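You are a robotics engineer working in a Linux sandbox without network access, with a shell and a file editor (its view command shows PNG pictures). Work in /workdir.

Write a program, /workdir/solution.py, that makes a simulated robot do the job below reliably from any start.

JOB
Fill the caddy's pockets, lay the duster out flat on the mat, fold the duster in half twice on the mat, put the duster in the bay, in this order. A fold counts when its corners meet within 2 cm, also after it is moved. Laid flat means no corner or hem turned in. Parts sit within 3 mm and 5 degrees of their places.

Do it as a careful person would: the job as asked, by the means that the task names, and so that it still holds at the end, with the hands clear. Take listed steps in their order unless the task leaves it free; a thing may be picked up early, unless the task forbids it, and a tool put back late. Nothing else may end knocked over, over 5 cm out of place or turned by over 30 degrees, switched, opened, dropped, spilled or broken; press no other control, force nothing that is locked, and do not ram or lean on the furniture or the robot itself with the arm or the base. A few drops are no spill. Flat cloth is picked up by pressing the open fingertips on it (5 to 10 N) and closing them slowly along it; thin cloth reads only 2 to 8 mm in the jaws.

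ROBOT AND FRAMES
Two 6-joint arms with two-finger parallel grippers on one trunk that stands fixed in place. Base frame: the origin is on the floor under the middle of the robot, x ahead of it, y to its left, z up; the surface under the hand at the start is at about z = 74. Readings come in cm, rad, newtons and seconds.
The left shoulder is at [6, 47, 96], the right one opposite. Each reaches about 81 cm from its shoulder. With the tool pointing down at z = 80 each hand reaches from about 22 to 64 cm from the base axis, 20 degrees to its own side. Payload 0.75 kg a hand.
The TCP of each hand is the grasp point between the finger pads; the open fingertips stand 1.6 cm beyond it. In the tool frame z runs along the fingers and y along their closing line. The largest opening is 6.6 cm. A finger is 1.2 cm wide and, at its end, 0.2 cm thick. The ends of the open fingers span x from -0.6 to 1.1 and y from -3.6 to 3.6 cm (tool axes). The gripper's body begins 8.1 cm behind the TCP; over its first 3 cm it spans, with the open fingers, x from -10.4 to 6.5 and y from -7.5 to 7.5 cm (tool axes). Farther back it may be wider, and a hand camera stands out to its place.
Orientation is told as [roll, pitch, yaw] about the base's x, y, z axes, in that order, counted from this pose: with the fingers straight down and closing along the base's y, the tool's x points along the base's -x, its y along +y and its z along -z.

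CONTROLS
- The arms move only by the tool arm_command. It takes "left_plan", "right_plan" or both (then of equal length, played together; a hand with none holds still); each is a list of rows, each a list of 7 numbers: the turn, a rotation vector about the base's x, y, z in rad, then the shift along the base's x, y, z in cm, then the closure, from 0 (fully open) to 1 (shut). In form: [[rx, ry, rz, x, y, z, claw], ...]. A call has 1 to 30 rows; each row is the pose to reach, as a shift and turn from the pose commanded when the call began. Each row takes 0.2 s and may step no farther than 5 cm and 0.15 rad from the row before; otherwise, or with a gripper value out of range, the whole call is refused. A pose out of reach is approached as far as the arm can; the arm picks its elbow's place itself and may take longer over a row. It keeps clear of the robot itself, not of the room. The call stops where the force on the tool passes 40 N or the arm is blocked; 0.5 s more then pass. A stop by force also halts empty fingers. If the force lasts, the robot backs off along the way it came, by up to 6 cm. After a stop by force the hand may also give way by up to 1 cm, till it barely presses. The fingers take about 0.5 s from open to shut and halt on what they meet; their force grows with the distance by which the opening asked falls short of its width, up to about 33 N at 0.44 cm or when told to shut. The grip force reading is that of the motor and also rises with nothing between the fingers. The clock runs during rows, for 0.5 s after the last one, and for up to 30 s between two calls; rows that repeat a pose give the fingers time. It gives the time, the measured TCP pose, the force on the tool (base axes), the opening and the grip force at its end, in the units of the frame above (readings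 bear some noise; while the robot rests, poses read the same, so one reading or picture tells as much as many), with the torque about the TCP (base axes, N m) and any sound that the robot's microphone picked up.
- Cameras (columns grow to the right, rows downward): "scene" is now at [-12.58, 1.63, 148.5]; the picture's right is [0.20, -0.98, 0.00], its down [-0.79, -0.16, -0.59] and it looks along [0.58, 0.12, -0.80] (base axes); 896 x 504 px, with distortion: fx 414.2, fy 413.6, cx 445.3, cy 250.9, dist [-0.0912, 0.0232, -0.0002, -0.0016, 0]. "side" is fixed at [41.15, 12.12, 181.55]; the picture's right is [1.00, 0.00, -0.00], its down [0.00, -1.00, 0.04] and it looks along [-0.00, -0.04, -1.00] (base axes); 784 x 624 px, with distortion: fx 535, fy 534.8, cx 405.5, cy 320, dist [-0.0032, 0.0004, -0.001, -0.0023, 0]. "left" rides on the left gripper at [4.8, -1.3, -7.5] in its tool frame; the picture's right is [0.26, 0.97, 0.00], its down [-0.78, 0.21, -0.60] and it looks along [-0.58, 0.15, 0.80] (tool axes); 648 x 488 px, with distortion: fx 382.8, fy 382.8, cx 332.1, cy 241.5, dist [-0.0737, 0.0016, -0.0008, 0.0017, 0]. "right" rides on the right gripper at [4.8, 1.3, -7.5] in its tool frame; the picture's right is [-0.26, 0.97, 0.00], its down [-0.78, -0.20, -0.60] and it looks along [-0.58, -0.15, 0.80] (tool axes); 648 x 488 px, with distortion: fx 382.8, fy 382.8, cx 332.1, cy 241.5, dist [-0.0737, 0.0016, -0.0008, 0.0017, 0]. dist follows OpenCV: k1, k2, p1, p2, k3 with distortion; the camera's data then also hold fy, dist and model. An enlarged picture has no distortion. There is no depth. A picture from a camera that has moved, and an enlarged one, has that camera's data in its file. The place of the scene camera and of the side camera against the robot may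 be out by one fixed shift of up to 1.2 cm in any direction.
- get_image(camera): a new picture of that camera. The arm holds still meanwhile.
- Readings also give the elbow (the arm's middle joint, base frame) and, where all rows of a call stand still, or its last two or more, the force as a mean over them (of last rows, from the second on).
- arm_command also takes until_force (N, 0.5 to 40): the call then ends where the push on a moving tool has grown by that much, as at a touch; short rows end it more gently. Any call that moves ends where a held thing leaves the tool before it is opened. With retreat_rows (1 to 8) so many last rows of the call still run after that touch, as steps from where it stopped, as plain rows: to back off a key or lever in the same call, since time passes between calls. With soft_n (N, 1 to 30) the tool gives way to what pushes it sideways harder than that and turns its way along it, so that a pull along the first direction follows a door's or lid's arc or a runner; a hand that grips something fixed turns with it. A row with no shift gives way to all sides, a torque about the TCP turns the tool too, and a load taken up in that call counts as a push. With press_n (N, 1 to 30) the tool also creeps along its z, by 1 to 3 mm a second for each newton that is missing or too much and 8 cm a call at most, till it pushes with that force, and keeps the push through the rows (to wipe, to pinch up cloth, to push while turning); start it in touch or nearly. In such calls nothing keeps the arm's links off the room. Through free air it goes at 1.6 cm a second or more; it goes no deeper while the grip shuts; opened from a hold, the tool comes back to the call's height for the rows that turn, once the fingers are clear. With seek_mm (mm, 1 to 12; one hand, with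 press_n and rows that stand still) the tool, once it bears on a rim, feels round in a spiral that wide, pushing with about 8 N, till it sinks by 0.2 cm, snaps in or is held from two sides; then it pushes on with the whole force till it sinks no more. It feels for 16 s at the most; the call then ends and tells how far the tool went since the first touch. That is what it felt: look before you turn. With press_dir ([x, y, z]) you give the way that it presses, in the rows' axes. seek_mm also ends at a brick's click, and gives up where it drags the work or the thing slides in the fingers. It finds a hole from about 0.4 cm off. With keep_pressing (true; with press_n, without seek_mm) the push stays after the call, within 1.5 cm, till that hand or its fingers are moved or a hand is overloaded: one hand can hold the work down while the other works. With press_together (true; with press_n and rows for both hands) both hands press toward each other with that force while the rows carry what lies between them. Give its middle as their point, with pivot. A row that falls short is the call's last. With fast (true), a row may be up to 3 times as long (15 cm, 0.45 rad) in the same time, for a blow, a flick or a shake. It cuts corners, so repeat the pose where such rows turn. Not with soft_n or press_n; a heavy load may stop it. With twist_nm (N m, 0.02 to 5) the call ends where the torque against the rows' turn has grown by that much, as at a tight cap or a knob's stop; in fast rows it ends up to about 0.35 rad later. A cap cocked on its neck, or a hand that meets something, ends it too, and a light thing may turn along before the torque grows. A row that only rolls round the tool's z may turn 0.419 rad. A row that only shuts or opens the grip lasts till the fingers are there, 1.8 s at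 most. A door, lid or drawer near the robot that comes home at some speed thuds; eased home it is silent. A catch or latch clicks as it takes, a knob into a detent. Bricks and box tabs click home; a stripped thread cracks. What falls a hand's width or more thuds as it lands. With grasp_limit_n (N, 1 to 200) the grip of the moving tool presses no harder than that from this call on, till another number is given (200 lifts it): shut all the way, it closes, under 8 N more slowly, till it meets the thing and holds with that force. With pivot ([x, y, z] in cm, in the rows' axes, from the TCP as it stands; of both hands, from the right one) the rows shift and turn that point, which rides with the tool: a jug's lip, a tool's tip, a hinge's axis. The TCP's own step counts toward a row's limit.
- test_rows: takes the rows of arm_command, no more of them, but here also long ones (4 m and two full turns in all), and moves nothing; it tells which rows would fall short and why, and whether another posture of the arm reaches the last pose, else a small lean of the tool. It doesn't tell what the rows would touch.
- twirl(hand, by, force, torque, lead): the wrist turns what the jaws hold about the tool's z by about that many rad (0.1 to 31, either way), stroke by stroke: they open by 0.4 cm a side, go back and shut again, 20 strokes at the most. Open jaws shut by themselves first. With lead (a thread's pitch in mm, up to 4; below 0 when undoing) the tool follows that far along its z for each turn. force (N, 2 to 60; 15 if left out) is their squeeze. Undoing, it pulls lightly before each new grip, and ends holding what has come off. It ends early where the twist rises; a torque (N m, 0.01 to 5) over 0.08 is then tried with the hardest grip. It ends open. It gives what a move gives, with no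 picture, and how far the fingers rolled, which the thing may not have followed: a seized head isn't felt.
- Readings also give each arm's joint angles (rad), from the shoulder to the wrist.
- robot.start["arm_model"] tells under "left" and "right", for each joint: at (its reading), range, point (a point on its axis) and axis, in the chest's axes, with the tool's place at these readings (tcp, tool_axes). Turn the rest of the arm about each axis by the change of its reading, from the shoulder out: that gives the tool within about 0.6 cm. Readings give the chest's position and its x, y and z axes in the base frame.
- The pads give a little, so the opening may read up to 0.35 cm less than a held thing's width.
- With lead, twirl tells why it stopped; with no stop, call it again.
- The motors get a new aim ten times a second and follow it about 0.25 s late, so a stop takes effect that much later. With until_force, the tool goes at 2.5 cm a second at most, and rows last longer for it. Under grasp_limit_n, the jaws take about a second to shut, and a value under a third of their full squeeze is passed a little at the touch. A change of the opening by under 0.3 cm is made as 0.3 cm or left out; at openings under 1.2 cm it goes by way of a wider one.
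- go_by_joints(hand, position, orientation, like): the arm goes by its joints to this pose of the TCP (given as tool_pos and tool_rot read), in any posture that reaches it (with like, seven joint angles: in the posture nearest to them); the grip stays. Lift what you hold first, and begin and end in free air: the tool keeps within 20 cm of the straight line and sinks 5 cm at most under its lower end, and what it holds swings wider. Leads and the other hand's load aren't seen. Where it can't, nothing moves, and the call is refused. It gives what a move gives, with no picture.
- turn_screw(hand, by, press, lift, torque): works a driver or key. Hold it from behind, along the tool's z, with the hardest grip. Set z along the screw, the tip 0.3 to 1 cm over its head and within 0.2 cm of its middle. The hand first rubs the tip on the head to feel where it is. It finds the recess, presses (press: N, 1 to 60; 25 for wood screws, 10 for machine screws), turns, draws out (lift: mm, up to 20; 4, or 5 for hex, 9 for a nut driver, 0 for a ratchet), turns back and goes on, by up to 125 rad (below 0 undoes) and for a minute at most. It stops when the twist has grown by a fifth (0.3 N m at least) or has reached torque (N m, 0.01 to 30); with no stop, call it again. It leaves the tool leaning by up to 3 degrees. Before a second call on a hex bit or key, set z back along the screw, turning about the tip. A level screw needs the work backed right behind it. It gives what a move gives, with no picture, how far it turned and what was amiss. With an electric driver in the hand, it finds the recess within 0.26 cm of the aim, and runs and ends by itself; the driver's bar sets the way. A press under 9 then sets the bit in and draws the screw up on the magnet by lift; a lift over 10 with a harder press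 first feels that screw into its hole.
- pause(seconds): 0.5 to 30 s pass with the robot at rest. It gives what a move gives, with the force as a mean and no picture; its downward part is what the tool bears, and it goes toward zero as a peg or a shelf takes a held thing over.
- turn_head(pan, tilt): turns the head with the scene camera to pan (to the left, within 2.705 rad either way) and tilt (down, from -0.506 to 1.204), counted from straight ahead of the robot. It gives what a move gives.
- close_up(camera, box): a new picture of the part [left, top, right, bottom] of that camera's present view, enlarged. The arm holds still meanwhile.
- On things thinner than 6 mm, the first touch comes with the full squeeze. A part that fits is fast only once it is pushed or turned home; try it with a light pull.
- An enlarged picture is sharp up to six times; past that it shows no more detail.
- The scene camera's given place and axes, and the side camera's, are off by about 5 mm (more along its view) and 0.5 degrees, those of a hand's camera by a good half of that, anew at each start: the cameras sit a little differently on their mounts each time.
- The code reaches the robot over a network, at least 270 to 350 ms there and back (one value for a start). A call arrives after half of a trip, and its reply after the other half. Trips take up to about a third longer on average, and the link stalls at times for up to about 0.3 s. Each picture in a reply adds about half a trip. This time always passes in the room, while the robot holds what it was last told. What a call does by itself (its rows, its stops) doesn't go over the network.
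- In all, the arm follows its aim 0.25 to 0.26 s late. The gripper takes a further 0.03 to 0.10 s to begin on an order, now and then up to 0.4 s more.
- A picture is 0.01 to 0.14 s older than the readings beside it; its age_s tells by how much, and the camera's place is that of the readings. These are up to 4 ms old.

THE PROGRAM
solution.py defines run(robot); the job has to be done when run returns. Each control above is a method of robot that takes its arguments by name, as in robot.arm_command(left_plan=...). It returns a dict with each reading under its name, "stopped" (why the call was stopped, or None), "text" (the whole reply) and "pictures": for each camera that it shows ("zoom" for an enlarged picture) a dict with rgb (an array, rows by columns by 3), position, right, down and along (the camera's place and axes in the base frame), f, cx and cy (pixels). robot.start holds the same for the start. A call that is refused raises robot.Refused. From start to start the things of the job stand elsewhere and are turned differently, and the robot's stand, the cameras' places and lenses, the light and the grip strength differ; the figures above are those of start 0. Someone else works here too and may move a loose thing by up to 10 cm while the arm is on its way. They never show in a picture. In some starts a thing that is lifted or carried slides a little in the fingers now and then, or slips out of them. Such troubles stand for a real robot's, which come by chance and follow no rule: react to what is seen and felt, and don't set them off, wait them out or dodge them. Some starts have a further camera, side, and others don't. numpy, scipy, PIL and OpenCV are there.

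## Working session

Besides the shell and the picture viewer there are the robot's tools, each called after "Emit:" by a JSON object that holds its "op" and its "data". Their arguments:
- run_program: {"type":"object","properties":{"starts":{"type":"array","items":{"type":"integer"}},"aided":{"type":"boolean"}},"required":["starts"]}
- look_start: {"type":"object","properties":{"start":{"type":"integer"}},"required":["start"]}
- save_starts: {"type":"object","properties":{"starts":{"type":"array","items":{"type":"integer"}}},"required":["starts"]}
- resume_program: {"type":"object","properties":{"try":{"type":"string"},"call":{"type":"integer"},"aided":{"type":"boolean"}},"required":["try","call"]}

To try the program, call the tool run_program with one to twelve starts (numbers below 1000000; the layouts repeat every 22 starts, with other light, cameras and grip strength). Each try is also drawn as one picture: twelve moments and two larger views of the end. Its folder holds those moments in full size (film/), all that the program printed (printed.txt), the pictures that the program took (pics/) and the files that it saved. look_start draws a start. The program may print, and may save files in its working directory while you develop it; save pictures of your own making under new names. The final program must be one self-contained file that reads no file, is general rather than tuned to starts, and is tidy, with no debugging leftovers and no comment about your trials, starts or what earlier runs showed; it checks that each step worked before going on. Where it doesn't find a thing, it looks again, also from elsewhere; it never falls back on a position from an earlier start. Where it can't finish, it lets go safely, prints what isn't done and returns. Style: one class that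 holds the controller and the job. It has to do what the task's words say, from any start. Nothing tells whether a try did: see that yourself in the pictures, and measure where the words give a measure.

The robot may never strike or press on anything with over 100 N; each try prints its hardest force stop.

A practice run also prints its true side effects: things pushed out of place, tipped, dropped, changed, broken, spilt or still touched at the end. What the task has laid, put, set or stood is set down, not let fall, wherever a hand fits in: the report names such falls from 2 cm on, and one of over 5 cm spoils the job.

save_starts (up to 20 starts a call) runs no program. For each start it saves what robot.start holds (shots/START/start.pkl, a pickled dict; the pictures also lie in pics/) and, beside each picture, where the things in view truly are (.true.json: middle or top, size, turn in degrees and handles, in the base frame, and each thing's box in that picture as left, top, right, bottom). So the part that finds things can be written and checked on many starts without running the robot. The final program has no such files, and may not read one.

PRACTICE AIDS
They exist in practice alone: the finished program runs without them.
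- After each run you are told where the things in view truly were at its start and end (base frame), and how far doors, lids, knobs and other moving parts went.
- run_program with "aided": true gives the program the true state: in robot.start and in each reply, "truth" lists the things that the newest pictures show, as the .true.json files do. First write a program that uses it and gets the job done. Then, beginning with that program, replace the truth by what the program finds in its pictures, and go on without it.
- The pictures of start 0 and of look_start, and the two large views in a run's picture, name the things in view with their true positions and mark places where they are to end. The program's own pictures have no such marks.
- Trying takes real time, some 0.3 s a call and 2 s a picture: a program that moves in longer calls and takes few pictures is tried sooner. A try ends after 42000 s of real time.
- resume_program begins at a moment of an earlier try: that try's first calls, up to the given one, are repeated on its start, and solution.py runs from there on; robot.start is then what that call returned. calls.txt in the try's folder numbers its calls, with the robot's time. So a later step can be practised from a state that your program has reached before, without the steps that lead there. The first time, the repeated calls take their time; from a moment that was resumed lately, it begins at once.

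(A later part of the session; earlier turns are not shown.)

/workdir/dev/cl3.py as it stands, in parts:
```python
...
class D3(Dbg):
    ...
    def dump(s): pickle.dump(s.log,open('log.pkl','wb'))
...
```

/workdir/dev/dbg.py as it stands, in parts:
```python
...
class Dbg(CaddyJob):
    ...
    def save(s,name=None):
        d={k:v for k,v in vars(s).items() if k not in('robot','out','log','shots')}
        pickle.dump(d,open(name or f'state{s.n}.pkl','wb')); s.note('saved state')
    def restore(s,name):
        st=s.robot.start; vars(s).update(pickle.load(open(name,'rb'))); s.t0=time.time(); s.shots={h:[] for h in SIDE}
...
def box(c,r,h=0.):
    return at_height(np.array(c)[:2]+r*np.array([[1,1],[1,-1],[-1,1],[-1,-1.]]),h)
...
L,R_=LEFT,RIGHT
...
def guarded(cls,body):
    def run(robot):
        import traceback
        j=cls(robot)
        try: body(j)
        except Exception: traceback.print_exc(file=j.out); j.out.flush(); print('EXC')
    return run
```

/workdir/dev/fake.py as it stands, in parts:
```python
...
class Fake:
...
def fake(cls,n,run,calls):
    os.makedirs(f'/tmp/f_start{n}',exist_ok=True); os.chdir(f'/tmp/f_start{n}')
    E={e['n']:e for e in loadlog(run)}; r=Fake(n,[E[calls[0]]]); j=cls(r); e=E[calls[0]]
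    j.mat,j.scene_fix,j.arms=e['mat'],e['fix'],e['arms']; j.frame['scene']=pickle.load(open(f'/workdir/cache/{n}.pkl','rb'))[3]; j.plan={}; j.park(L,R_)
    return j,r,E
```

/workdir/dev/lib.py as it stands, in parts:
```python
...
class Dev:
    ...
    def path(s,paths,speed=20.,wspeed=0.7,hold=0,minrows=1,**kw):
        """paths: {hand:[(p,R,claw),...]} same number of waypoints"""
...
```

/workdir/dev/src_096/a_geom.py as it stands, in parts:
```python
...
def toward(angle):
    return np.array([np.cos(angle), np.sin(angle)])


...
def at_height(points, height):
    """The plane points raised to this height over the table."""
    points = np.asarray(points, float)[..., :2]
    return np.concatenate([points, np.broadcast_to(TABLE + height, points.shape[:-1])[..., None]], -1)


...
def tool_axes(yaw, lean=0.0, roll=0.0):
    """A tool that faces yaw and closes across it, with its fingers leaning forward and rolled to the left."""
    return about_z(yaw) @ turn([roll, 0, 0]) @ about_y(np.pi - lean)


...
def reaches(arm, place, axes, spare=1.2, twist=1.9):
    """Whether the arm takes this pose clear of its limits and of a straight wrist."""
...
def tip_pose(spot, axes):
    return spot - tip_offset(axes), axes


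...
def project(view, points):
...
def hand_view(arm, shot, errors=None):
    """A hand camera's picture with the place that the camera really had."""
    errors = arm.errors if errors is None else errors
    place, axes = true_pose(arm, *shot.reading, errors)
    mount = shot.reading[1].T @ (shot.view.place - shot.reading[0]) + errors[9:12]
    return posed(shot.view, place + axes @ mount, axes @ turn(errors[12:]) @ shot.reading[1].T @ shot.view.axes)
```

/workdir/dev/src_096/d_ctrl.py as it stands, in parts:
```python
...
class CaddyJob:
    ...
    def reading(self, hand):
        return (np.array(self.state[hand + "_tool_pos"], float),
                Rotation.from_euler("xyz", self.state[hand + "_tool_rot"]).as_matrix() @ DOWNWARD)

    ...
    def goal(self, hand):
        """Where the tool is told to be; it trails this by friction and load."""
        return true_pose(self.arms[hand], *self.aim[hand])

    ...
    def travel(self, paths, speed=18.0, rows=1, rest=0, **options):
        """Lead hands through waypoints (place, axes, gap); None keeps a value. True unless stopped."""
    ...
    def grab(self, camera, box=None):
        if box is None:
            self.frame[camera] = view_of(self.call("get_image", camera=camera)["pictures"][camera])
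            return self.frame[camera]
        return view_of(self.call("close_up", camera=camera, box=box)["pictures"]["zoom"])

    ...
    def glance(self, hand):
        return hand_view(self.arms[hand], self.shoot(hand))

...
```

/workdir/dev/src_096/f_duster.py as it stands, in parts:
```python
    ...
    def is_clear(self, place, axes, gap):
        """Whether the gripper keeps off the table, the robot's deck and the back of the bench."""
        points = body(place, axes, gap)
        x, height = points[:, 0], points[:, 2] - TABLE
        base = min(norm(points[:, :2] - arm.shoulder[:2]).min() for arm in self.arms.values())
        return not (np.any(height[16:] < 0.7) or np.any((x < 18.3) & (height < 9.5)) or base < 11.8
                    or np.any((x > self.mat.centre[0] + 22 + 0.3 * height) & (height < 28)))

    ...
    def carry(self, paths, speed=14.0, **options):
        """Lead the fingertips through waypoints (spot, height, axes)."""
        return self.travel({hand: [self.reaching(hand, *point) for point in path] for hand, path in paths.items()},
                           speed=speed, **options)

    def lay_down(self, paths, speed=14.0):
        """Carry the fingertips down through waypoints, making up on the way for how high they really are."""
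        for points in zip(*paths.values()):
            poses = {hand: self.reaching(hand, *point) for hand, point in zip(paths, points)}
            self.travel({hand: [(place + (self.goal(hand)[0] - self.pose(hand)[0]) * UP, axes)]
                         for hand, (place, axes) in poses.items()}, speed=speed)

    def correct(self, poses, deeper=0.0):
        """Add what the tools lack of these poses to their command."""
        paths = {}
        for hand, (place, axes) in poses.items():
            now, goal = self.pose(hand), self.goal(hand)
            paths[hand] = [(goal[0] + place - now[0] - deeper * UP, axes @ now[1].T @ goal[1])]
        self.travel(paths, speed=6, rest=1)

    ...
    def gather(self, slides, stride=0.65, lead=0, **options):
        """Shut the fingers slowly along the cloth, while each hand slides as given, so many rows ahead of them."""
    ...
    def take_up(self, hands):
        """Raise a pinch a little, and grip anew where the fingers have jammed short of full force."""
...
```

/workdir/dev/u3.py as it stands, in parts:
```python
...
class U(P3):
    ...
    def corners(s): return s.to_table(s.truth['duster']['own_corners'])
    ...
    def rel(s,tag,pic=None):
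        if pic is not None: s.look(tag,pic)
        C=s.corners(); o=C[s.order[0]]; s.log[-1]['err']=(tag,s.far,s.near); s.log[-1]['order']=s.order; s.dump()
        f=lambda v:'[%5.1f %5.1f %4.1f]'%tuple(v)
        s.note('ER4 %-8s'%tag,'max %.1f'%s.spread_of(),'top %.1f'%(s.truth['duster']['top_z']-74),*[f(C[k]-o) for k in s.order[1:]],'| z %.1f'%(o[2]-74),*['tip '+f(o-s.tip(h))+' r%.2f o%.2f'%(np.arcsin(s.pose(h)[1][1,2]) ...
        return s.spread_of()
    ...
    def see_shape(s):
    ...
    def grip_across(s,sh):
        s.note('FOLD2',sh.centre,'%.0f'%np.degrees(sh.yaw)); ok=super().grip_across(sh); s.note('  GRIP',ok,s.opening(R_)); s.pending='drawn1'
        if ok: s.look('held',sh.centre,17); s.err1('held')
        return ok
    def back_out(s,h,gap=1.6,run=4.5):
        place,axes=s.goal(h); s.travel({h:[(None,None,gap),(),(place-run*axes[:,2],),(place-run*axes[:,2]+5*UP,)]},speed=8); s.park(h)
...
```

```bash
cd /workdir; cat dev/cl3.py | head -60; cat dev/lib.py | head -90; cat solution.py; tail -30 runs/096_start5/printed.txt 2>/dev/null | cut -c1-220; ls runs/096_start5 | head -30
```

```text
from dbg import *
import job
class D3(Dbg):
    def play(s,rows,o):
        ok=super().play(rows,o)
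        if 'short' in s.state['text']: s.note('   SHORT',' | '.join(l for l in s.state['text'].split('\n') if 'short' in l)[:300])
        return ok
    def take_up(s,hs):
        super().take_up(hs); s.note('  up',*[f"{h[0]} {s.tip(h)} o={s.opening(h)} g={s.state[h+'_grasp_force']}" for h in hs])
    def come_down(s,poses,*a):
        super().come_down(poses,*a)
        for h,(p,R) in poses.items(): s.plan.setdefault(h,p+tip_offset(R)); s.plan.setdefault(h+'y',R[:,1])
        s.dump()
        s.note('  at',*[f"{h[0]} e={s.pose(h)[0]-p} lean={np.degrees(np.arcsin(-R[2,0])):.0f} F={s.state[h+'_wrist_force'][2]}" for h,(p,R) in poses.items()])
    def smooth_out(s,hs,*a):
        s.note('  down',*[f"{h[0]} {s.tip(h)} o={s.opening(h)}" for h in hs]); super().smooth_out(hs,*a)
    def pull_taut(s,hold,*a):
        super().pull_taut(hold,*a); s.note('  width %.1f'%hold.width)
    def best_pair(s,*a):
        b=super().best_pair(*a); s.note('pair',b and (round(b.merit,2),b.way)); return b
    def see_duster(s):
        d=super().see_duster(); s.plan={}
        if d is None: s.note('LOOK none'); return d
        s.log[-1]['plan']=s.plan; s.log[-1]['laid']=s.laid; s.log[-1]['tag']='duster'; s.dump()
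        r=d.shape; t=s.truth.get('duster'); x=''
        if t:
            C=np.array(t['own_corners']); D=norm(C[:,None]-C[None]); x=f'true {t["lies_open"]} top {t["top_z"]-74:.1f} {[round(float(D[i,k]),1) for i,k in((0,1),(1,2),(2,3),(3,0),(0,2),(1,3))]}'
        s.note(f'LOOK {d.area/CLOTH**2:.2f} at',r.centre-s.mat.centre,r.sides,'%.0f'%np.degrees(r.yaw),r.blunt,'%.2f %.2f'%(r.stray,r.skew),x); s.save(f's{s.n}.pkl'); return d
    def dump(s): pickle.dump(s.log,open('log.pkl','wb'))
    def save(s,name):
        for v in s.frame.values(): v.maps.clear()
        pickle.dump({k:v for k,v in vars(s).items() if k not in('robot','out','log','shots')},open(name,'wb'))
import time, pickle, numpy as np, cv2
from scipy.spatial.transform import Rotation as Rot, Slerp
np.set_printoptions(precision=2, suppress=True, linewidth=200)
R0=np.diag([-1.,1,-1])
SH={'left':np.array([6,47,96.]),'right':np.array([6,-47,96.])}
def rv(v): return Rot.from_rotvec(v).as_matrix()
def lg(R): return Rot.from_matrix(R).as_rotvec()
def tool(yaw=0,tilt=0,az=None):
    """yaw of the tool, then leaning so that fingers point toward azimuth az"""
    az=yaw if az is None else az
    return rv(tilt*np.array([np.sin(az),-np.cos(az),0]))@rv([0,0,yaw])@R0
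def rad_az(h,p): return np.arctan2(p[1]-SH[h][1],p[0]-SH[h][0])
def need_tilt(h,p,lim=58.5):
    az=rad_az(h,p)
    for t in np.arange(0,1.4,0.02):
        w=np.array(p)-20*tool(az,t)[:,2]
        if np.linalg.norm(w-SH[h])<lim: return t
    return None
class Dev:
    def __init__(s,robot):
        s.r=robot; s.last=None; s.n=0; s.log=[]; s.t0=time.time(); s.truth={}
        st=robot.start
        s.take(st)
        if s.last is None: s.call('pause',seconds=0.5)
        s.cmd={h:s.pose(h) for h in SH}
        s.claw={h:(1. if s.last[h+'_grasp_force']>5 else max(0,1-s.last[h+'_opening']/6.59)) for h in SH}
    def take(s,r):
        if 'left_tool_pos' in r: s.last=r
        for t in r.get('truth') or []: s.truth[t['name']]=t
    def call(s,name,**k):
        r=getattr(s.r,name)(**k); s.n+=1; s.take(r); return r
    def pose(s,h):
        return np.array(s.last[h+'_tool_pos']),Rot.from_euler('xyz',s.last[h+'_tool_rot']).as_matrix()@R0
    def show(s,tag,*hs):
        L=s.last
        print(f"[{s.n}] t={L['t']} real={time.time()-s.t0:.0f} {tag}",*(f"{h[0]}: p={s.pose(h)[0]} e={s.pose(h)[0]-s.cmd[h][0]} F={L[h+'_wrist_force']} o={L[h+'_opening']} g={L[h+'_grasp_force']}" for h in hs),L['stopped'] or '',flush=True)
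    def path(s,paths,speed=20.,wspeed=0.7,hold=0,minrows=1,**kw):
        """paths: {hand:[(p,R,claw),...]} same number of waypoints"""
        hs=list(paths); cur={h:(s.cmd[h][0],s.cmd[h][1],s.claw[h]) for h in hs}; seq={h:[] for h in hs}
        for i in range(len(paths[hs[0]])):
            n=minrows; nx={}
            for h in hs:
                p,R,c=(list(paths[h][i])+[None,None])[:3]
                nx[h]=(cur[h][0] if p is None else np.array(p,float),cur[h][1] if R is None else R,cur[h][2] if c is None else c)
                n=max(n,np.linalg.norm(nx[h][0]-cur[h][0])/(speed*.2),np.linalg.norm(lg(nx[h][1]@cur[h][1].T))/(wspeed*.2))
            n=int(np.ceil(n-1e-6))
            for h in hs:
                a,b=cur[h],nx[h]; w=lg(b[1]@a[1].T)
                for k in range(1,n+1):
                    u=k/n; seq[h].append((a[0]+u*(b[0]-a[0]),rv(u*w)@a[1],a[2]+u*(b[2]-a[2])))
            cur=nx
        for h in hs: seq[h]+=[seq[h][-1]]*hold
        N=len(seq[hs[0]])
        for i in range(0,N,30):
            k={h+'_plan':[[*map(float,lg(R@s.cmd[h][1].T)),*map(float,p-s.cmd[h][0]),float(np.clip(c,0,1))] for p,R,c in seq[h][i:i+30]] for h in hs}
            r=s.call('arm_command',**k,**kw)
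            for h in hs:
                p,R,c=seq[h][min(N,i+30)-1]; s.cmd[h]=(p,R); s.claw[h]=c
                if r['stopped'] or 'press_n' in kw or 'soft_n' in kw: s.cmd[h]=s.pose(h)
            if r['stopped']: break
        return r
    def go(s,h,p=None,R=None,c=None,**kw): return s.path({h:[(p,R,c)]},**kw)
    def settle(s,h,p,R,n=1):
        for i in range(n):
            m,M=s.pose(h); s.go(h,s.cmd[h][0]+(p-m),R@M.T@s.cmd[h][1])
    def pic(s,cam,box=None,tag=None):
        r=s.call('get_image',camera=cam) if box is None else s.call('close_up',camera=cam,box=[int(b) for b in box])
        P=r['pictures'][cam if box is None else 'zoom']
        s.log.append(dict(n=s.n,cam=cam,tag=tag,pic={k:v for k,v in P.items() if k!='rgb'},read={k:v for k,v in s.last.items() if k not in('pictures','text')},truth=dict(s.truth),cmd=dict(s.cmd)))
        pickle.dump(s.log,open('log.pkl','wb'))
        return P
    def look(s,cam,c,half,tag=None):
        P=s.full[cam]; u=project(P,np.array([c],float))[0]; d=(np.array(c)-P['position'])@P['along']; r=half*P['f']/d
        H,W=P['rgb'].shape[:2]
        return s.pic(cam,[max(0,u[0]-r*1.25),max(0,u[1]-r),min(W,u[0]+r*1.25),min(H,u[1]+r)],tag)
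    def dus(s,tag=''):
        d=s.truth['duster']; print('   duster',tag,{k:v for k,v in d.items() if k not in('name','corners','box')},flush=True); return np.array(d['own_corners'])
def project(P,X):
    d=np.asarray(X,float)-P['position']; z=d@P['along']; x=d@P['right']/z; y=d@P['down']/z
    if 'dist' in P:
        k1,k2,p1,p2,k3=P['dist']; r2=x*x+y*y; g=1+k1*r2+k2*r2*r2+k3*r2**3
        x,y=x*g+2*p1*x*y+p2*(r2+2*x*x),y*g+p1*(r2+2*y*y)+2*p2*x*y
    return np.stack([P['f']*x+P['cx'],P.get('fy',P['f'])*y+P['cy']],-1)

L,Rr='left','right'
def wrap(a): return (a+np.pi)%(2*np.pi)-np.pi
def unit(v): v=np.array(v,float); return v/np.linalg.norm(v)
def reach_pose(h,p,yaw,lim=58.5):
    for t in np.arange(0,1.5,0.02):
        R=tool(yaw,t)
import sys; sys.path.insert(0,'/workdir/dev')
from u3 import *
run=guarded(U,main)
calls.txt
film
film.png
log.pkl
log.txt
pics
printed.txt
s119.pkl
s145.pkl
s148.pkl
s161.pkl
s187.pkl
s206.pkl
s228.pkl
s23.pkl
s234.pkl
s269.pkl
s275.pkl
s321.pkl
s322.pkl
s42.pkl
s6.pkl
s60.pkl
s81.pkl
s97.pkl
solution.py
```

```bash
cd /workdir; cat dev/t45.py; cat dev/fake.py; grep -n "ER4\|ER1\|FOLD\|GRIP\|SCOOP" runs/096_start5/*.txt | cut -c1-230 | head -60
```

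```text
import sys; sys.path.insert(0,'/workdir/dev')
from fake import *
from u3 import *
Fake.Refused=ValueError
log=loadlog('052_start10'); 
for e in log:
    if e['tag'] in('duster','bay') : print(e['n'],e['tag'],e.get('err'),end='; ')
j,r,E=fake(U,10,'052_start10',[304]); j.truth=E[304]['truth']; j.locate_caddy=lambda:True
rb,out=j.robot,j.out; j.restore('/workdir/runs/052_start10/s304.pkl'); j.robot=rb; j.out=out; j.save=lambda *a:None; j.n=0; j.log=[]; j.pending=None
j.posture={h:j.state[h+'_joint angles'] for h in SIDE}; j.frame[L]=j.frame['scene']
sh=j.see_shape(); flat=Bag(**vars(sh)); flat.corners=square(j.work_centre(),CLOTH/2); flat.yaw=0.; flat.centre=j.work_centre()
j.fold_lengthwise(j.first_fold_pinches(flat)); sh=j.see_shape(); j.fold_strip(sh); p=j.see_shape()
p.corners=square(j.mat.centre+[-9,-5],7.3); p.centre=p.corners.mean(0); j.low_views(p); j.scoop(p); j.lay_in_bay(p); j.see_in_bay()
print(open('log.txt').read())
"a kinematic stand-in for the robot, to catch errors in dev code"
import sys; sys.path.insert(0,'/workdir/dev')
from dbg import *
class Fake:
    def __init__(s,n,pics):
        s.start=pickle.load(open(f'/workdir/shots/{n}/start.pkl','rb')); s.st={k:v for k,v in s.start.items() if k!='pictures'}; s.pics=pics; s.rows=0
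    def reply(s,**k): return {**s.st,'stopped':None,'text':'','pictures':{},**k}
    def arm_command(s,**k):
        for h in SIDE:
            if h+'_plan' in k:
                P=np.array(k[h+'_plan']); assert len(P)<=30; D=np.diff(np.vstack([np.zeros(7),P]),axis=0); assert norm(D[:,3:6]).max()<5.01
                r=P[-1]; s.st[h+'_tool_pos']=np.array(s.st[h+'_tool_pos'])+r[3:6]
                s.st[h+'_tool_rot']=(Rotation.from_rotvec(r[:3])*Rotation.from_euler('xyz',s.st[h+'_tool_rot'])).as_euler('xyz')
                s.st[h+'_opening']=max(.4,(1-r[6])*FULL_GAP); s.st[h+'_grasp_force']=30
        s.st['t']+=.2*len(P)+.9; return s.reply()
    def pause(s,seconds): return s.reply()
    def turn_head(s,**k): return s.reply()
    def get_image(s,camera,**k):
        e=s.pics[0]; return s.reply(pictures={camera:{**e['pic'],'rgb':cv2.imread(e['file'])[:,:,::-1].copy()}},truth=list(e['truth'].values()))
    def close_up(s,camera,box):
        r=s.get_image(camera); r['pictures']['zoom']=r['pictures'][camera]; return r
def fake(cls,n,run,calls):
    os.makedirs(f'/tmp/f_start{n}',exist_ok=True); os.chdir(f'/tmp/f_start{n}')
    E={e['n']:e for e in loadlog(run)}; r=Fake(n,[E[calls[0]]]); j=cls(r); e=E[calls[0]]
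    j.mat,j.scene_fix,j.arms=e['mat'],e['fix'],e['arms']; j.frame['scene']=pickle.load(open(f'/workdir/cache/{n}.pkl','rb'))[3]; j.plan={}; j.park(L,R_)
    return j,r,E
runs/096_start5/log.txt:165:[234|p46|t496|r1721] FOLD1
runs/096_start5/log.txt:168:[247|p47|t524|r1940] ER1 O1       [ -1.4   1.1 -0.3] [ -0.6   0.4 -0.4] top 4.1 [ 11.5   0.7 -0.8] t-0.01 [ 10.7  -1.8 -1.5] t-0.01
runs/096_start5/log.txt:169:[256|p48|t540|r2122] ER1 A2       [ -0.9   0.6 -0.3] [ -1.1   0.3 -0.5] top 4.3 [ 11.0   1.1 -1.2] t-0.00 [ 11.2  -1.8 -1.6] t-0.00
runs/096_start5/log.txt:170:[265|p49|t556|r2325] ER1 B2       [ -0.2   0.7 -0.4] [ -0.1   0.6 -0.3] top 2.9 [ 12.6   0.8 -0.3] t0.13 [ 11.2  -2.1 -0.1] t0.28
runs/096_start5/log.txt:172:[269|p50|t566|r2363] ER1 fold1    [ -0.2   0.7 -0.5] [ -0.1   0.6 -0.2] top 1.2
runs/096_start5/log.txt:176:[275|p51|t582|r2419] ER1 drawn1   [ -0.2   0.7 -0.5] [  0.0   0.6 -0.2] top 1.1
runs/096_start5/log.txt:177:[275|p51|t582|r2419] FOLD2 [40.4  -2.43] 2
runs/096_start5/log.txt:182:[289|p51|t637|r2779]   GRIP True 0.42
runs/096_start5/log.txt:183:[290|p52|t637|r2783] ER1 held     [ -0.3   0.6 -0.7] [  0.0   0.2 -0.2] top 4.7 [  6.5 -12.6 -0.6] t-0.04
runs/096_start5/log.txt:184:[292|p53|t643|r2822] ER4 hang     max 5.4 top 18.2 [  0.8   1.7 -0.1] [  2.3   1.9  1.2] [  3.1   3.6  2.5] | z 3.7 tip [  4.6  -2.3 -12.5] r1.20 o0.41
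runs/096_start5/log.txt:185:[298|p54|t652|r2876] ER4 F11      max 2.9 top 3.1 [ -2.6   0.0 -0.4] [ -1.1   2.4  0.2] [ -1.8   2.0  1.1] | z 0.5 tip [  5.8  11.6 -0.4] r0.83 o0.41
runs/096_start5/log.txt:186:[304|p55|t665|r2965] ER4 F02      max 3.2 top 4.2 [ -2.5  -0.4  0.2] [ -1.2   2.0  0.0] [ -2.3   2.0  0.9] | z 0.1 tip [  5.9  11.5 -2.4] r0.58 o0.38
runs/096_start5/log.txt:187:[311|p56|t678|r3053] ER4 F+2      max 5.5 top 4.8 [ -2.3   1.9  1.0] [  0.4   5.5  0.0] [ -0.7   5.3  0.6] | z 0.1 tip [  6.5   7.5 -3.0] r0.83 o0.36
runs/096_start5/log.txt:188:[318|p57|t693|r3144] ER4 F12      max 6.7 top 3.1 [  0.5   2.4  0.7] [  2.1   6.4  0.0] [  0.9   6.1  0.5] | z 0.1 tip [  2.9   7.2 -1.1] r0.84 o0.36
runs/096_start5/log.txt:191:[321|p58|t701|r3169] ER4 fold2    max 6.8 top 2.9 [  0.4   2.4  0.8] [  2.1   6.5  0.0] [  0.8   6.2  0.5] | z 0.1
```

```bash
cd /workdir; cat dev/dbg.py | head -70; cat dev/t46.py; cat dev/sel.py
```

```text
import sys,time,pickle,os
from job import *
np.set_printoptions(precision=2, suppress=True, linewidth=200)
cv2.setNumThreads(1)
class Dbg(CaddyJob):
    def __init__(s,robot):
        s.out=open('log.txt','w'); s.n=0; s.t0=time.time(); s.truth={}; s.log=[]; s.tag=None
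        st=robot.start
        if 'arm_model' not in st:
            s.robot=robot; return
        s.keep(st); super().__init__(robot)
    def keep(s,r):
        for t in r.get('truth') or []: s.truth[t['name']]=t
    def call(s,c,**k):
        r=super().call(c,**k); s.n+=1; s.keep(r)
        if r.get('stopped') and 'until_force' not in k: s.note('   STOPPED '+str(r['stopped']))
        if c in('get_image','close_up'):
            P=next(iter(r['pictures'].values()))
            s.log.append(dict(n=s.n,cam=k['camera'],tag=s.tag,pic={a:b for a,b in P.items() if a!='rgb'},read={a:b for a,b in s.state.items() if a not in('pictures','text','truth')},truth=dict(s.truth),fix=s.scene_fix,arms={h:Bag(**vars(a)) for h,a in s.arms.items()},mat=s.mat,gap=dict(s.gap)))
            pickle.dump(s.log,open('log.pkl','wb'))
        return r
    def note(s,*a): print(f"[{s.n}|p{len(s.log)}|t{s.state['t']:.0f}|r{time.time()-s.t0:.0f}]",*a,file=s.out,flush=True)
    def show(s,tag,*hs):
        s.note(tag,*(f"{h[0]}: p={s.pose(h)[0]} e={s.pose(h)[0]-s.goal(h)[0]} F={s.state[h+'_wrist_force']} o={s.opening(h)} g={s.state[h+'_grasp_force']}" for h in hs))
    def side(s,pts):
        w=s.frame['side']; px=project(w,pts).reshape(-1,2); size=np.array(w.rgb.shape[1::-1])
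        lo=np.clip(px.min(0),0,size-40); hi=np.clip(px.max(0),lo+39,size)
        return s.grab('side',[int(v) for v in np.r_[lo,hi]])
    def save(s,name=None):
        d={k:v for k,v in vars(s).items() if k not in('robot','out','log','shots')}
        pickle.dump(d,open(name or f'state{s.n}.pkl','wb')); s.note('saved state')
    def restore(s,name):
        st=s.robot.start; vars(s).update(pickle.load(open(name,'rb'))); s.t0=time.time(); s.shots={h:[] for h in SIDE}
    def off(s):
        "table frame minus true frame, at the mat"
        return np.r_[s.mat.centre-np.array(s.truth['mat']['top'][:2]),0]
    def to_table(s,P):
        P=np.array(P,float); m=np.array(s.truth['mat']['top']); return (P-m)@about_z(s.mat.yaw).T+at_height(s.mat.centre,0.)
    def dus(s,tag=''):
        d=s.truth['duster']; s.note('duster',tag,d['own_corners'],'open',d['lies_open'],'top',d['top_z']); return s.to_table(d['own_corners'])
def box(c,r,h=0.):
    return at_height(np.array(c)[:2]+r*np.array([[1,1],[1,-1],[-1,1],[-1,-1.]]),h)
def loadlog(run):
    import glob
    run=sorted(glob.glob(f'/workdir/runs/{run}' if 'start' in run else f'/workdir/runs/{run}*'))[0]
    log=pickle.load(open(run+'/log.pkl','rb')); fs=[f for f in sorted(glob.glob(run+'/pics/*.png'),key=lambda f:int(os.path.basename(f).split('_')[0])) if not os.path.basename(f).startswith('000')]
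    for e,f in zip(log,fs[len(fs)-len(log):] if 0<len(fs)-len(log)<3 else fs): e['file']=f
    return log
def getview(e):
    v=view_of({**e['pic'],'rgb':cv2.imread(e['file'])[:,:,::-1].copy()}); h=e['cam']
    if h=='scene': return posed(v,v.place+e['fix'][1],e['fix'][0]@v.axes)
    if h=='side': return v
    return hand_view(e['arms'][h],Bag(view=v,reading=getread(e,h)))
def getread(e,h): return np.array(e['read'][h+'_tool_pos']),Rotation.from_euler('xyz',e['read'][h+'_tool_rot']).as_matrix()@DOWNWARD
def getpose(e,h): return true_pose(e['arms'][h],*getread(e,h))
def totable(e,P):
    m=np.array(e['truth']['mat']['top']); return (np.array(P,float)-m)@about_z(e['mat'].yaw).T+at_height(e['mat'].centre,0.)
L,R_=LEFT,RIGHT
def start_no(): 
    import re
    return int(re.search(r'start(\d+)',os.getcwd()).group(1))
def setup(j):
    f=f'/workdir/cache/{start_no()}.pkl'; os.makedirs('/workdir/cache',exist_ok=True)
    j.park(L,R_)
    if os.path.exists(f):
        j.mat,j.scene_fix,errs,j.frame['scene']=pickle.load(open(f,'rb')); j.call('turn_head',pan=-0.1,tilt=0.9)
        for h in SIDE: j.arms[h].errors=errs[h]
    else:
        assert j.find_table()
        for h in (R_,L):
import sys; sys.path.insert(0,'/workdir/dev')
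from dbg import *
ims=[]
for r in ('096_start8','096_start9'):
  for e in loadlog(r):
    if str(e['tag']).startswith('low') and 'order' in e:
        v=getview(e); C=totable(e,e['truth']['duster']['own_corners']); q=project(v,C.mean(0)); print(r,e['n'],v.rgb.shape,v.focal,v.place-C.mean(0),C-C.mean(0))
        M=np.array([[-2.5,0,450+2.5*q[0]],[0,-2.5,250+2.5*q[1]]]); im=cv2.warpAffine(v.rgb[:,:,::-1].copy(),M,(900,500),flags=cv2.INTER_CUBIC); ims.append(im)
cv2.imwrite('v/s.png',np.vstack([np.hstack(ims[:2]),np.hstack(ims[2:])]))
"sheet of chosen pictures: sel.py cols RUN:regex[:lo:hi] ..."
import sys,re; sys.path.insert(0,'/workdir/dev')
from dbg import *
cols=int(sys.argv[1]); w=1800//cols; h=w*2//3; ims=[]
for a in sys.argv[2:]:
  run,pat,*r=a.split(':'); lo,hi=map(int,r) if r else (0,9999)
  for e in loadlog(run):
    if not(lo<=e['n']<=hi and re.search(pat,str(e['tag']))): continue
    v=getview(e); im=v.rgb[:,:,::-1].copy(); f=min(w/im.shape[1],h/im.shape[0]); im=cv2.resize(im,None,fx=f,fy=f,interpolation=cv2.INTER_AREA)[:h,:w]
    if 'duster' in e['truth']:
        C=totable(e,e['truth']['duster']['own_corners']); _,far,near=e.get('err') or (0,[0,3],[1,2])
        for k,c in zip([far[0],near[0],near[1],far[1]],[(0,0,255),(255,0,255),(255,0,0),(255,255,255)]): cv2.circle(im,tuple(int(a*f) for a in np.clip(project(v,C[k]),-999,9999)),3,c,1)
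    t=np.zeros((h,w,3),np.uint8); t[:im.shape[0],:im.shape[1]]=im
    for c,th in(((0,0,0),3),((255,255,255),1)): cv2.putText(t,f"{run[-7:].replace('start','')} n{e['n']} {e['tag']}",(3,14),0,.5,c,th)
    ims.append(t)
ims+=[np.zeros((h,w,3),np.uint8)]*(-len(ims)%cols)
cv2.imwrite('/workdir/v/s.png',np.vstack([np.hstack(ims[i:i+cols]) for i in range(0,len(ims),cols)]))
```

```bash
cd /workdir; cat > dev/g2.py <<'E'
from u3 import *
G0=((21,17.5,.95),(20.5,14,1.),(11,9.8,1.),(3.2,5.5,1.2),(2.2,3.2,.9),(1.8,1.3,.5))
class H(U):
    def views(s,azs=(100,65),c=None):
        c=s.corners().mean(0)[:2] if c is None else c
        for az in azs:
            for a in np.radians([az,az+10,az+20]):
                pose=tip_pose(at_height(c+12*toward(a),1.4),tool_axes(a+np.pi,.7))
                if reaches(s.arms[L],*pose) and s.is_clear(*pose,FULL_GAP):
                    s.travel({L:([(pose[0]+8*UP,pose[1],FULL_GAP)] if s.tip(L)[2]>TABLE+9 else [])+[pose]},speed=22,rest=2); s.tag='low %d'%np.degrees(a)
                    w=hand_view(s.arms[L],Bag(view=s.frame[L],reading=s.reading(L))) if 0 else s.glance(L)
                    px=project(w,np.vstack([box(c,4.5,0.),box(c,4.5,3.)])); size=np.array(w.rgb.shape[1::-1]); lo=np.clip(px.min(0),0,size-40); hi=np.clip(px.max(0),lo+39,size)
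                    s.tag='zoom %d'%np.degrees(a); s.grab(L,[int(v) for v in np.r_[lo,hi]]); s.log[-1]['order']=s.order; s.log[-1]['err']=('',s.far,s.near); s.dump(); break
        s.tag=None; s.travel({L:[(s.goal(L)[0]+[-3,8,9],)]},speed=22)
    def pts(s,end,pts,lean=0.,yaw=0.): return [(end+[0,b],z,tool_axes(yaw,lean,r),(0,1)) for b,z,r in pts]
    def lay(s,end,pts,tag,first=False,watch=False,speed=10,**k):
        P=s.pts(end,pts,**k)
        lead=[(s.tip(R_)[:2],11.,s.goal(R_)[1])] if first else [(end+[0,3],7.,tool_axes(0.,0.,.5),(0,1)),(end+[0,10],17.,tool_axes(0.,0.,.6),(0,1))]
        s.carry({R_:lead+P[:1]},speed=10,rest=3); s.rel(' hang')
        for p in P[1:]:
            s.lay_down({R_:[p]},speed)
            if watch: s.rel('  h%.1f'%p[1],s.tip(R_)[:2]+[0,4])
        return s.rel(tag,end+[0,8])
def strip_state(j,f='/workdir/runs/096_start5/s275.pkl'):
    j.restore(f); j.n=0; j.log=[]; j.pending=None; j.after_draw=None; j.began=time.monotonic(); sh=j.see_shape(); j.rel('strip'); return sh
def main(j):
    sh=strip_state(j); j.grip_across(sh); j.pending=None; j.save('held.pkl')
    end=np.maximum(j.mat.centre-[9.5,15],[38,-18])
    j.lay(end,G0,'G1',True,True); j.views(); j.save('g1.pkl')
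    j.lay(end,G0,'G2'); j.views()
    at=j.pose(R_); j.back_out(R_,2.,4.); j.rel('free',end+[0,7]); j.save('free.pkl')
    j.travel({R_:[(at[0]-5*at[1][:,2]+4*UP,at[1],4.5),(at[0]-4*at[1][:,2],),(at[0]+.3*UP,)]},rest=1); j.correct({R_:at}); j.gather({R_:0.}); j.take_up([R_]); j.rel('regrip',end+[0,7])
E
cat > solution.py <<'E'
import sys; sys.path.insert(0,'/workdir/dev')
from g2 import *
run=guarded(H,main)
E
grep -n "def guarded" -A14 dev/*.py | head -30
cat > dev/t48.py <<'E'
import sys; sys.path.insert(0,'/workdir/dev')
from fake import *
import importlib
M=importlib.import_module(sys.argv[1])
Fake.Refused=ValueError
j,r,E=fake(M.H,5,'096_start5',[275]); j.truth=E[275]['truth']; j.locate_caddy=lambda:True; j.save=lambda *a:None
M.main(j); print(open('log.txt').read())
E
python3 dev/t48.py g2 2>&1 | cut -c1-200 | tail -40
```

```text
dev/dbg.py:76:def guarded(cls,body):
dev/dbg.py-77-    def run(robot):
dev/dbg.py-78-        import traceback
dev/dbg.py-79-        j=cls(robot)
dev/dbg.py-80-        try: body(j)
dev/dbg.py-81-        except Exception: traceback.print_exc(file=j.out); j.out.flush(); print('EXC')
dev/dbg.py-82-    return run
[1|p1|t3|r0] LOOK 0.52 at [-10.02 -16.6 ] [15.19 29.75 14.61 30.08] 2 [0.6  0.74 0.29 0.2 ] 0.62 0.02 true 0.52 top 1.1 [0.6, 29.2, 0.9, 29.1, 29.8, 28.5]
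[1|p1|t3|r0] ER4 strip    max 29.8 top 1.1 [  0.0   0.6 -0.2] [ -1.0  29.8 -0.7] [ -0.8  29.1 -0.2] | z 0.8
[1|p1|t3|r0] FOLD2 [40.4  -2.43] 2
[4|p1|t10|r0]   at r e=[0. 0. 0.] lean=-1 F=-0.3
[6|p1|t16|r0]   up r [34.11 -2.62 77.1 ] o=0.4 g=30
[10|p1|t23|r0]   at r e=[-0. -0. -0.] lean=-1 F=-0.3
[12|p1|t27|r0]   up r [40.36 -2.43 77.25] o=0.4 g=30
[12|p1|t27|r0]   GRIP True 0.4
[13|p2|t27|r0] ER1 held     [ -0.2   0.7 -0.5] [  0.0   0.6 -0.2] top 1.1 [  7.6 -14.5 -2.5] t-0.02
[14|p2|t31|r0] ER4  hang    max 29.8 top 1.1 [  0.0   0.6 -0.2] [ -1.0  29.8 -0.7] [ -0.8  29.1 -0.2] | z 0.8 tip [  7.1 -37.1 -16.0] r1.10 o0.40
[16|p3|t33|r0] ER4   h14.0  max 29.8 top 1.1 [  0.0   0.6 -0.2] [ -1.0  29.8 -0.7] [ -0.8  29.1 -0.2] | z 0.8 tip [  7.1 -36.6 -13.2] r1.07 o0.40
[18|p4|t35|r0] ER4   h9.8   max 29.8 top 1.1 [  0.0   0.6 -0.2] [ -1.0  29.8 -0.7] [ -0.8  29.1 -0.2] | z 0.8 tip [  7.1 -27.1 -9.0] r1.00 o0.40
[20|p5|t37|r0] ER4   h5.5   max 29.8 top 1.1 [  0.0   0.6 -0.2] [ -1.0  29.8 -0.7] [ -0.8  29.1 -0.2] | z 0.8 tip [  7.1 -19.3 -4.7] r1.20 o0.40
[22|p6|t38|r0] ER4   h3.2   max 29.8 top 1.1 [  0.0   0.6 -0.2] [ -1.0  29.8 -0.7] [ -0.8  29.1 -0.2] | z 0.8 tip [  7.1 -18.3 -2.4] r0.90 o0.40
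[24|p7|t40|r0] ER4   h1.3   max 29.8 top 1.1 [  0.0   0.6 -0.2] [ -1.0  29.8 -0.7] [ -0.8  29.1 -0.2] | z 0.8 tip [  7.1 -17.9 -0.5] r0.50 o0.40
[25|p8|t40|r0] ER4 G1       max 29.8 top 1.1 [  0.0   0.6 -0.2] [ -1.0  29.8 -0.7] [ -0.8  29.1 -0.2] | z 0.8 tip [  7.1 -17.9 -0.5] r0.50 o0.40
[33|p12|t54|r1] ER4  hang    max 29.8 top 1.1 [  0.0   0.6 -0.2] [ -1.0  29.8 -0.7] [ -0.8  29.1 -0.2] | z 0.8 tip [  7.1 -37.1 -16.0] r1.10 o0.40
[39|p13|t62|r1] ER4 G2       max 29.8 top 1.1 [  0.0   0.6 -0.2] [ -1.0  29.8 -0.7] [ -0.8  29.1 -0.2] | z 0.8 tip [  7.1 -17.9 -0.5] r0.50 o0.40
[49|p18|t76|r1] ER4 free     max 29.8 top 1.1 [  0.0   0.6 -0.2] [ -1.0  29.8 -0.7] [ -0.8  29.1 -0.2] | z 0.8
[53|p18|t86|r1]   up r [40.93  0.97 78.1 ] o=0.4 g=30
[54|p19|t86|r1] ER4 regrip   max 29.8 top 1.1 [  0.0   0.6 -0.2] [ -1.0  29.8 -0.7] [ -0.8  29.1 -0.2] | z 0.8 tip [  7.1 -17.9 -3.3] r0.50 o0.40
```

Emit:
{"op": "resume_program", "data": {"try": "096_start5", "call": 275, "aided": true}}

```text
start 5: the program ran to its end; ended at 698 s after 57 calls; force stops 0; side effects: none; picture: runs/097_start5/film.png
truly, at the start (base frame, cm): lens cleaner bottle middle [40.8, -6.6, 78.8], turned 50.0 degrees; pocket line tester middle [60.6, -12.1, 77.4], turned -82.0 degrees; pocket torch middle [66.1, -11.8, 77.8], turned 157.0 degrees; fuse case middle [33.2, -13.5, 75.8], turned 170.0 degrees; spare lock relay middle [58.1, -18.4, 75.9], turned 130.0 degrees; spare push switch middle [59.2, -5.6, 75.8], turned -170.0 degrees; small screw pot middle [47.3, -16.8, 76.1], turned -74.0 degrees; duster middle [53.5, 36.7, 76.1], its own corners [[56.6, 45.7, 74.1], [56.4, 36.4, 74.1], [46.2, 26.1, 74.1], [56.8, 31.8, 75.4]], 22% lying open; mat top [49.6, 14.0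, 74.0], turned -90.0 degrees; bay top [55.6, -32.5, 74.4], turned -90.0 degrees
truly, at the end (base frame, cm): lens cleaner bottle middle [42.6, -25.7, 79.2], turned 50.0 degrees; pocket line tester middle [42.7, -32.5, 77.8], turned 90.0 degrees; pocket torch middle [42.6, -39.3, 78.2], turned 52.0 degrees; fuse case middle [36.1, -25.1, 76.2], turned 90.0 degrees; spare lock relay middle [36.0, -30.3, 76.3], turned -90.0 degrees; spare push switch middle [36.0, -34.9, 76.2], turned 162.0 degrees; small screw pot middle [36.1, -39.9, 76.4], turned 135.0 degrees; duster middle [38.4, 4.0, 74.9], its own corners [[43.8, 11.1, 74.1], [39.4, 10.8, 74.1], [40.7, 13.4, 74.1], [41.6, 12.6, 74.9]], 26% lying open; mat top [49.6, 14.0, 74.0], turned -90.0 degrees; bay top [55.7, -32.5, 74.4], turned -90.0 degrees; service caddy middle [48.8, -32.5, 75.2], turned -90.0 degrees
```

```bash
cd /workdir; cut -c1-200 runs/097_start5/log.txt; python3 dev/sel.py 4 '097_start5:probe'
```

```text
[1|p1|t582|r3] LOOK 0.52 at [-10.02 -16.6 ] [15.2  29.75 14.6  30.08] 2 [0.59 0.75 0.28 0.21] 0.61 0.02 true 0.52 top 1.1 [0.6, 29.2, 0.9, 29.1, 29.8, 28.5]
[1|p1|t582|r3] ER4 strip    max 29.8 top 1.1 [  0.0   0.6 -0.2] [ -1.0  29.8 -0.7] [ -0.8  29.1 -0.2] | z 0.8
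[1|p1|t582|r3] FOLD2 [40.39 -2.44] 2
[4|p1|t591|r34]   at r e=[ 0.06 -0.    0.09] lean=-1 F=1.4
[8|p1|t612|r356]   up r [33.96 -2.9  74.85] o=0.34 g=30.1
[12|p1|t620|r426]   at r e=[-0.02  0.18  0.19] lean=-1 F=1.3
[14|p1|t625|r489]   up r [39.98 -2.63 75.32] o=0.35 g=29.9
[14|p1|t625|r489]   GRIP True 0.35
[15|p2|t625|r496] ER1 held     [ -0.3   0.6 -0.7] [ -0.3  -0.5  0.0] top 6.8 [  3.5 -11.8 -0.7] t-0.03
[16|p2|t631|r570] ER4  hang    max 5.6 top 20.0 [  0.3   2.5 -0.6] [  2.6   3.9  0.0] [  3.0   4.5  1.4] | z 6.0
[18|p3|t632|r595] ER4   h14.0  max 5.7 top 16.2 [  0.2   2.4 -0.5] [  2.6   3.9  0.0] [  3.0   4.6  1.5] | z 2.2 tip [ -0.5  -1.2 -12.4] r1.06 o0.34
[20|p4|t635|r633] ER4   h9.8   max 3.6 top 9.6 [ -0.2   0.3  0.0] [  1.9   3.0  0.1] [  2.2   2.5  1.0] | z 0.1 tip [  0.3   7.4 -7.7] r0.97 o0.34
[22|p5|t638|r682] ER4   h5.5   max 3.4 top 7.2 [ -0.2   0.5  0.0] [  1.8   2.8  0.4] [  2.0   2.3  1.1] | z 0.1 tip [  0.4   8.9 -5.9] r1.16 o0.34
[24|p6|t640|r713] ER4   h3.2   max 3.0 top 4.8 [ -0.1   0.1  0.0] [  1.6   2.4  0.9] [  1.8   1.8  1.5] | z 0.1 tip [  0.7  10.1 -2.7] r0.87 o0.34
[26|p7|t642|r746] ER4   h1.3   max 3.0 top 5.7 [  0.1   0.2  0.0] [  1.4   2.4  1.2] [  1.6   1.8  1.8] | z 0.1 tip [  0.6  10.0 -2.7] r0.49 o0.34
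[27|p8|t642|r760] ER4 G1       max 3.0 top 5.7 [  0.1   0.2  0.0] [  1.4   2.4  1.2] [  1.6   1.8  1.8] | z 0.1 tip [  0.6  10.0 -2.7] r0.49 o0.34
[35|p12|t660|r1028] ER4  hang    max 6.5 top 19.5 [ -1.3   3.4 -0.7] [  1.4   5.4  0.0] [  2.1   6.0  1.5] | z 5.6 tip [  0.4  -2.1 -12.3] r1.07 o0.34
[41|p13|t668|r1150] ER4 G2       max 4.4 top 5.7 [ -4.4   0.0  0.0] [ -2.9   2.4  0.0] [ -2.2   1.6  0.7] | z 0.1 tip [  3.8  10.5 -2.8] r0.49 o0.34
[52|p18|t686|r1322] ER4 free     max 4.4 top 3.8 [ -4.4  -0.1  0.0] [ -3.0   2.4  0.0] [ -2.2   1.6  0.9] | z 0.1
[56|p18|t697|r1384]   up r [40.61  0.1  77.91] o=0.0 g=22.0
[57|p19|t697|r1386] ER4 regrip   max 4.4 top 3.1 [ -4.4  -0.3  0.0] [ -3.1   2.3  0.0] [ -2.2   1.5  0.8] | z 0.1 tip [  4.0  11.2 -3.8] r0.47 o0.00
```

View /workdir/v/s.png

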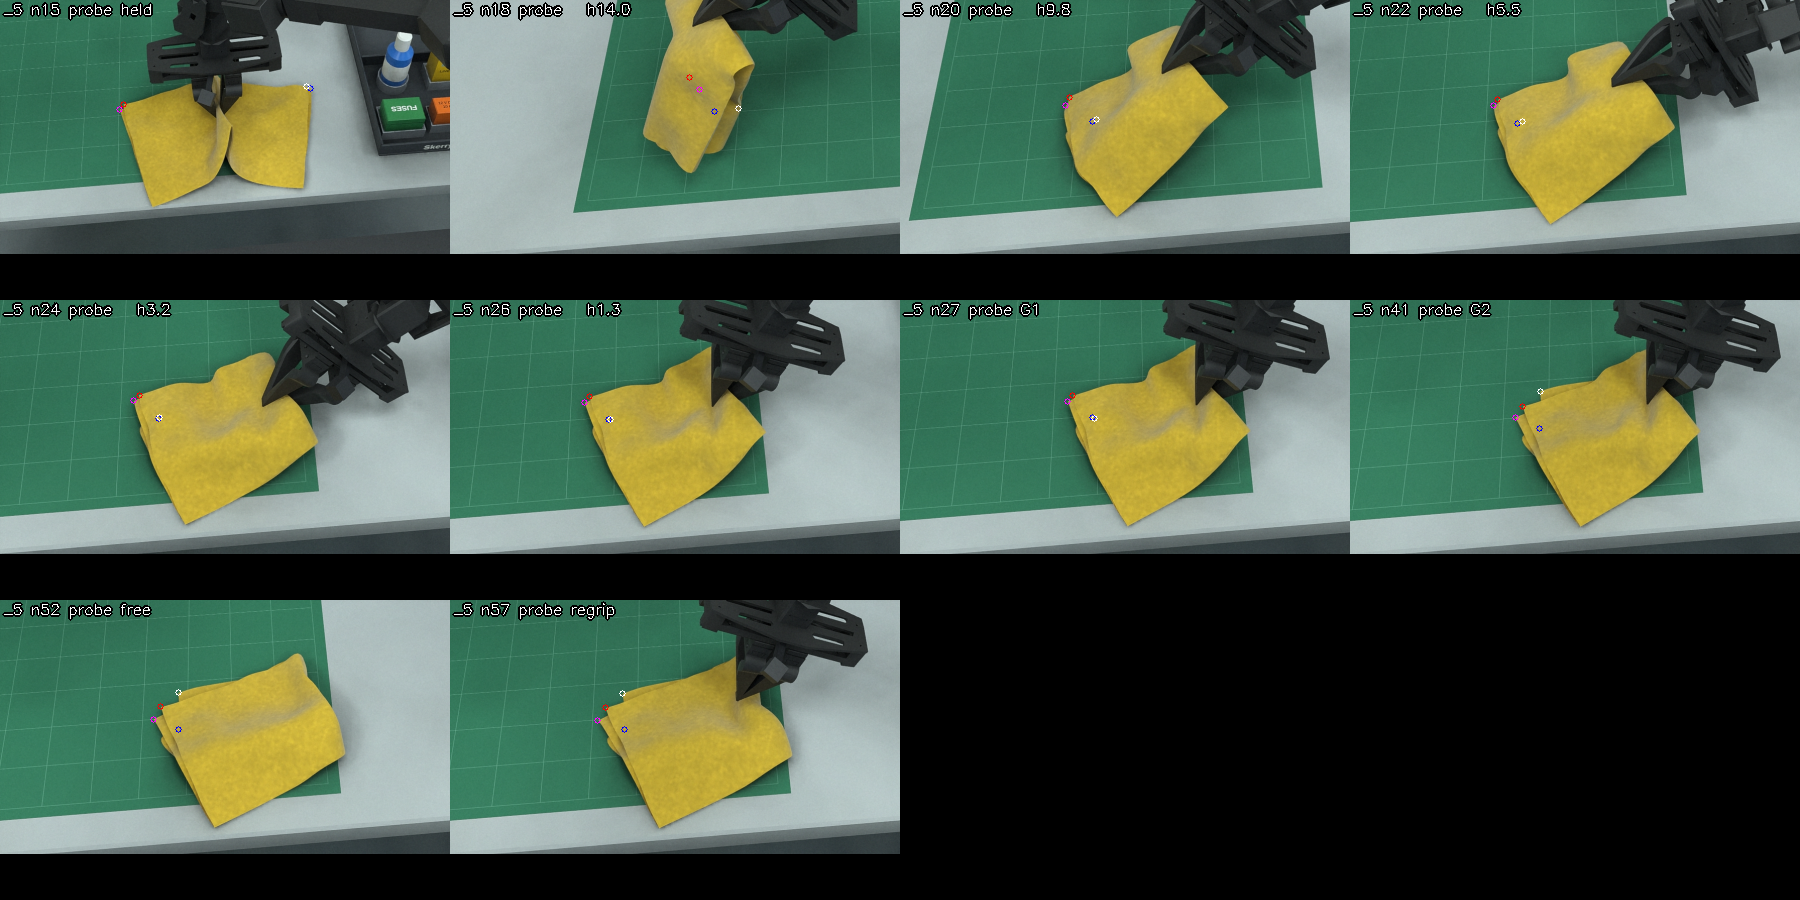

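```bash
cd /workdir; python3 dev/sel.py 2 '097_start5:zoom'; uptime; nproc
```

```text
 16:36:16 up 2 days, 11 min,  0 users,  load average: 0.16, 0.04, 0.01
2
```

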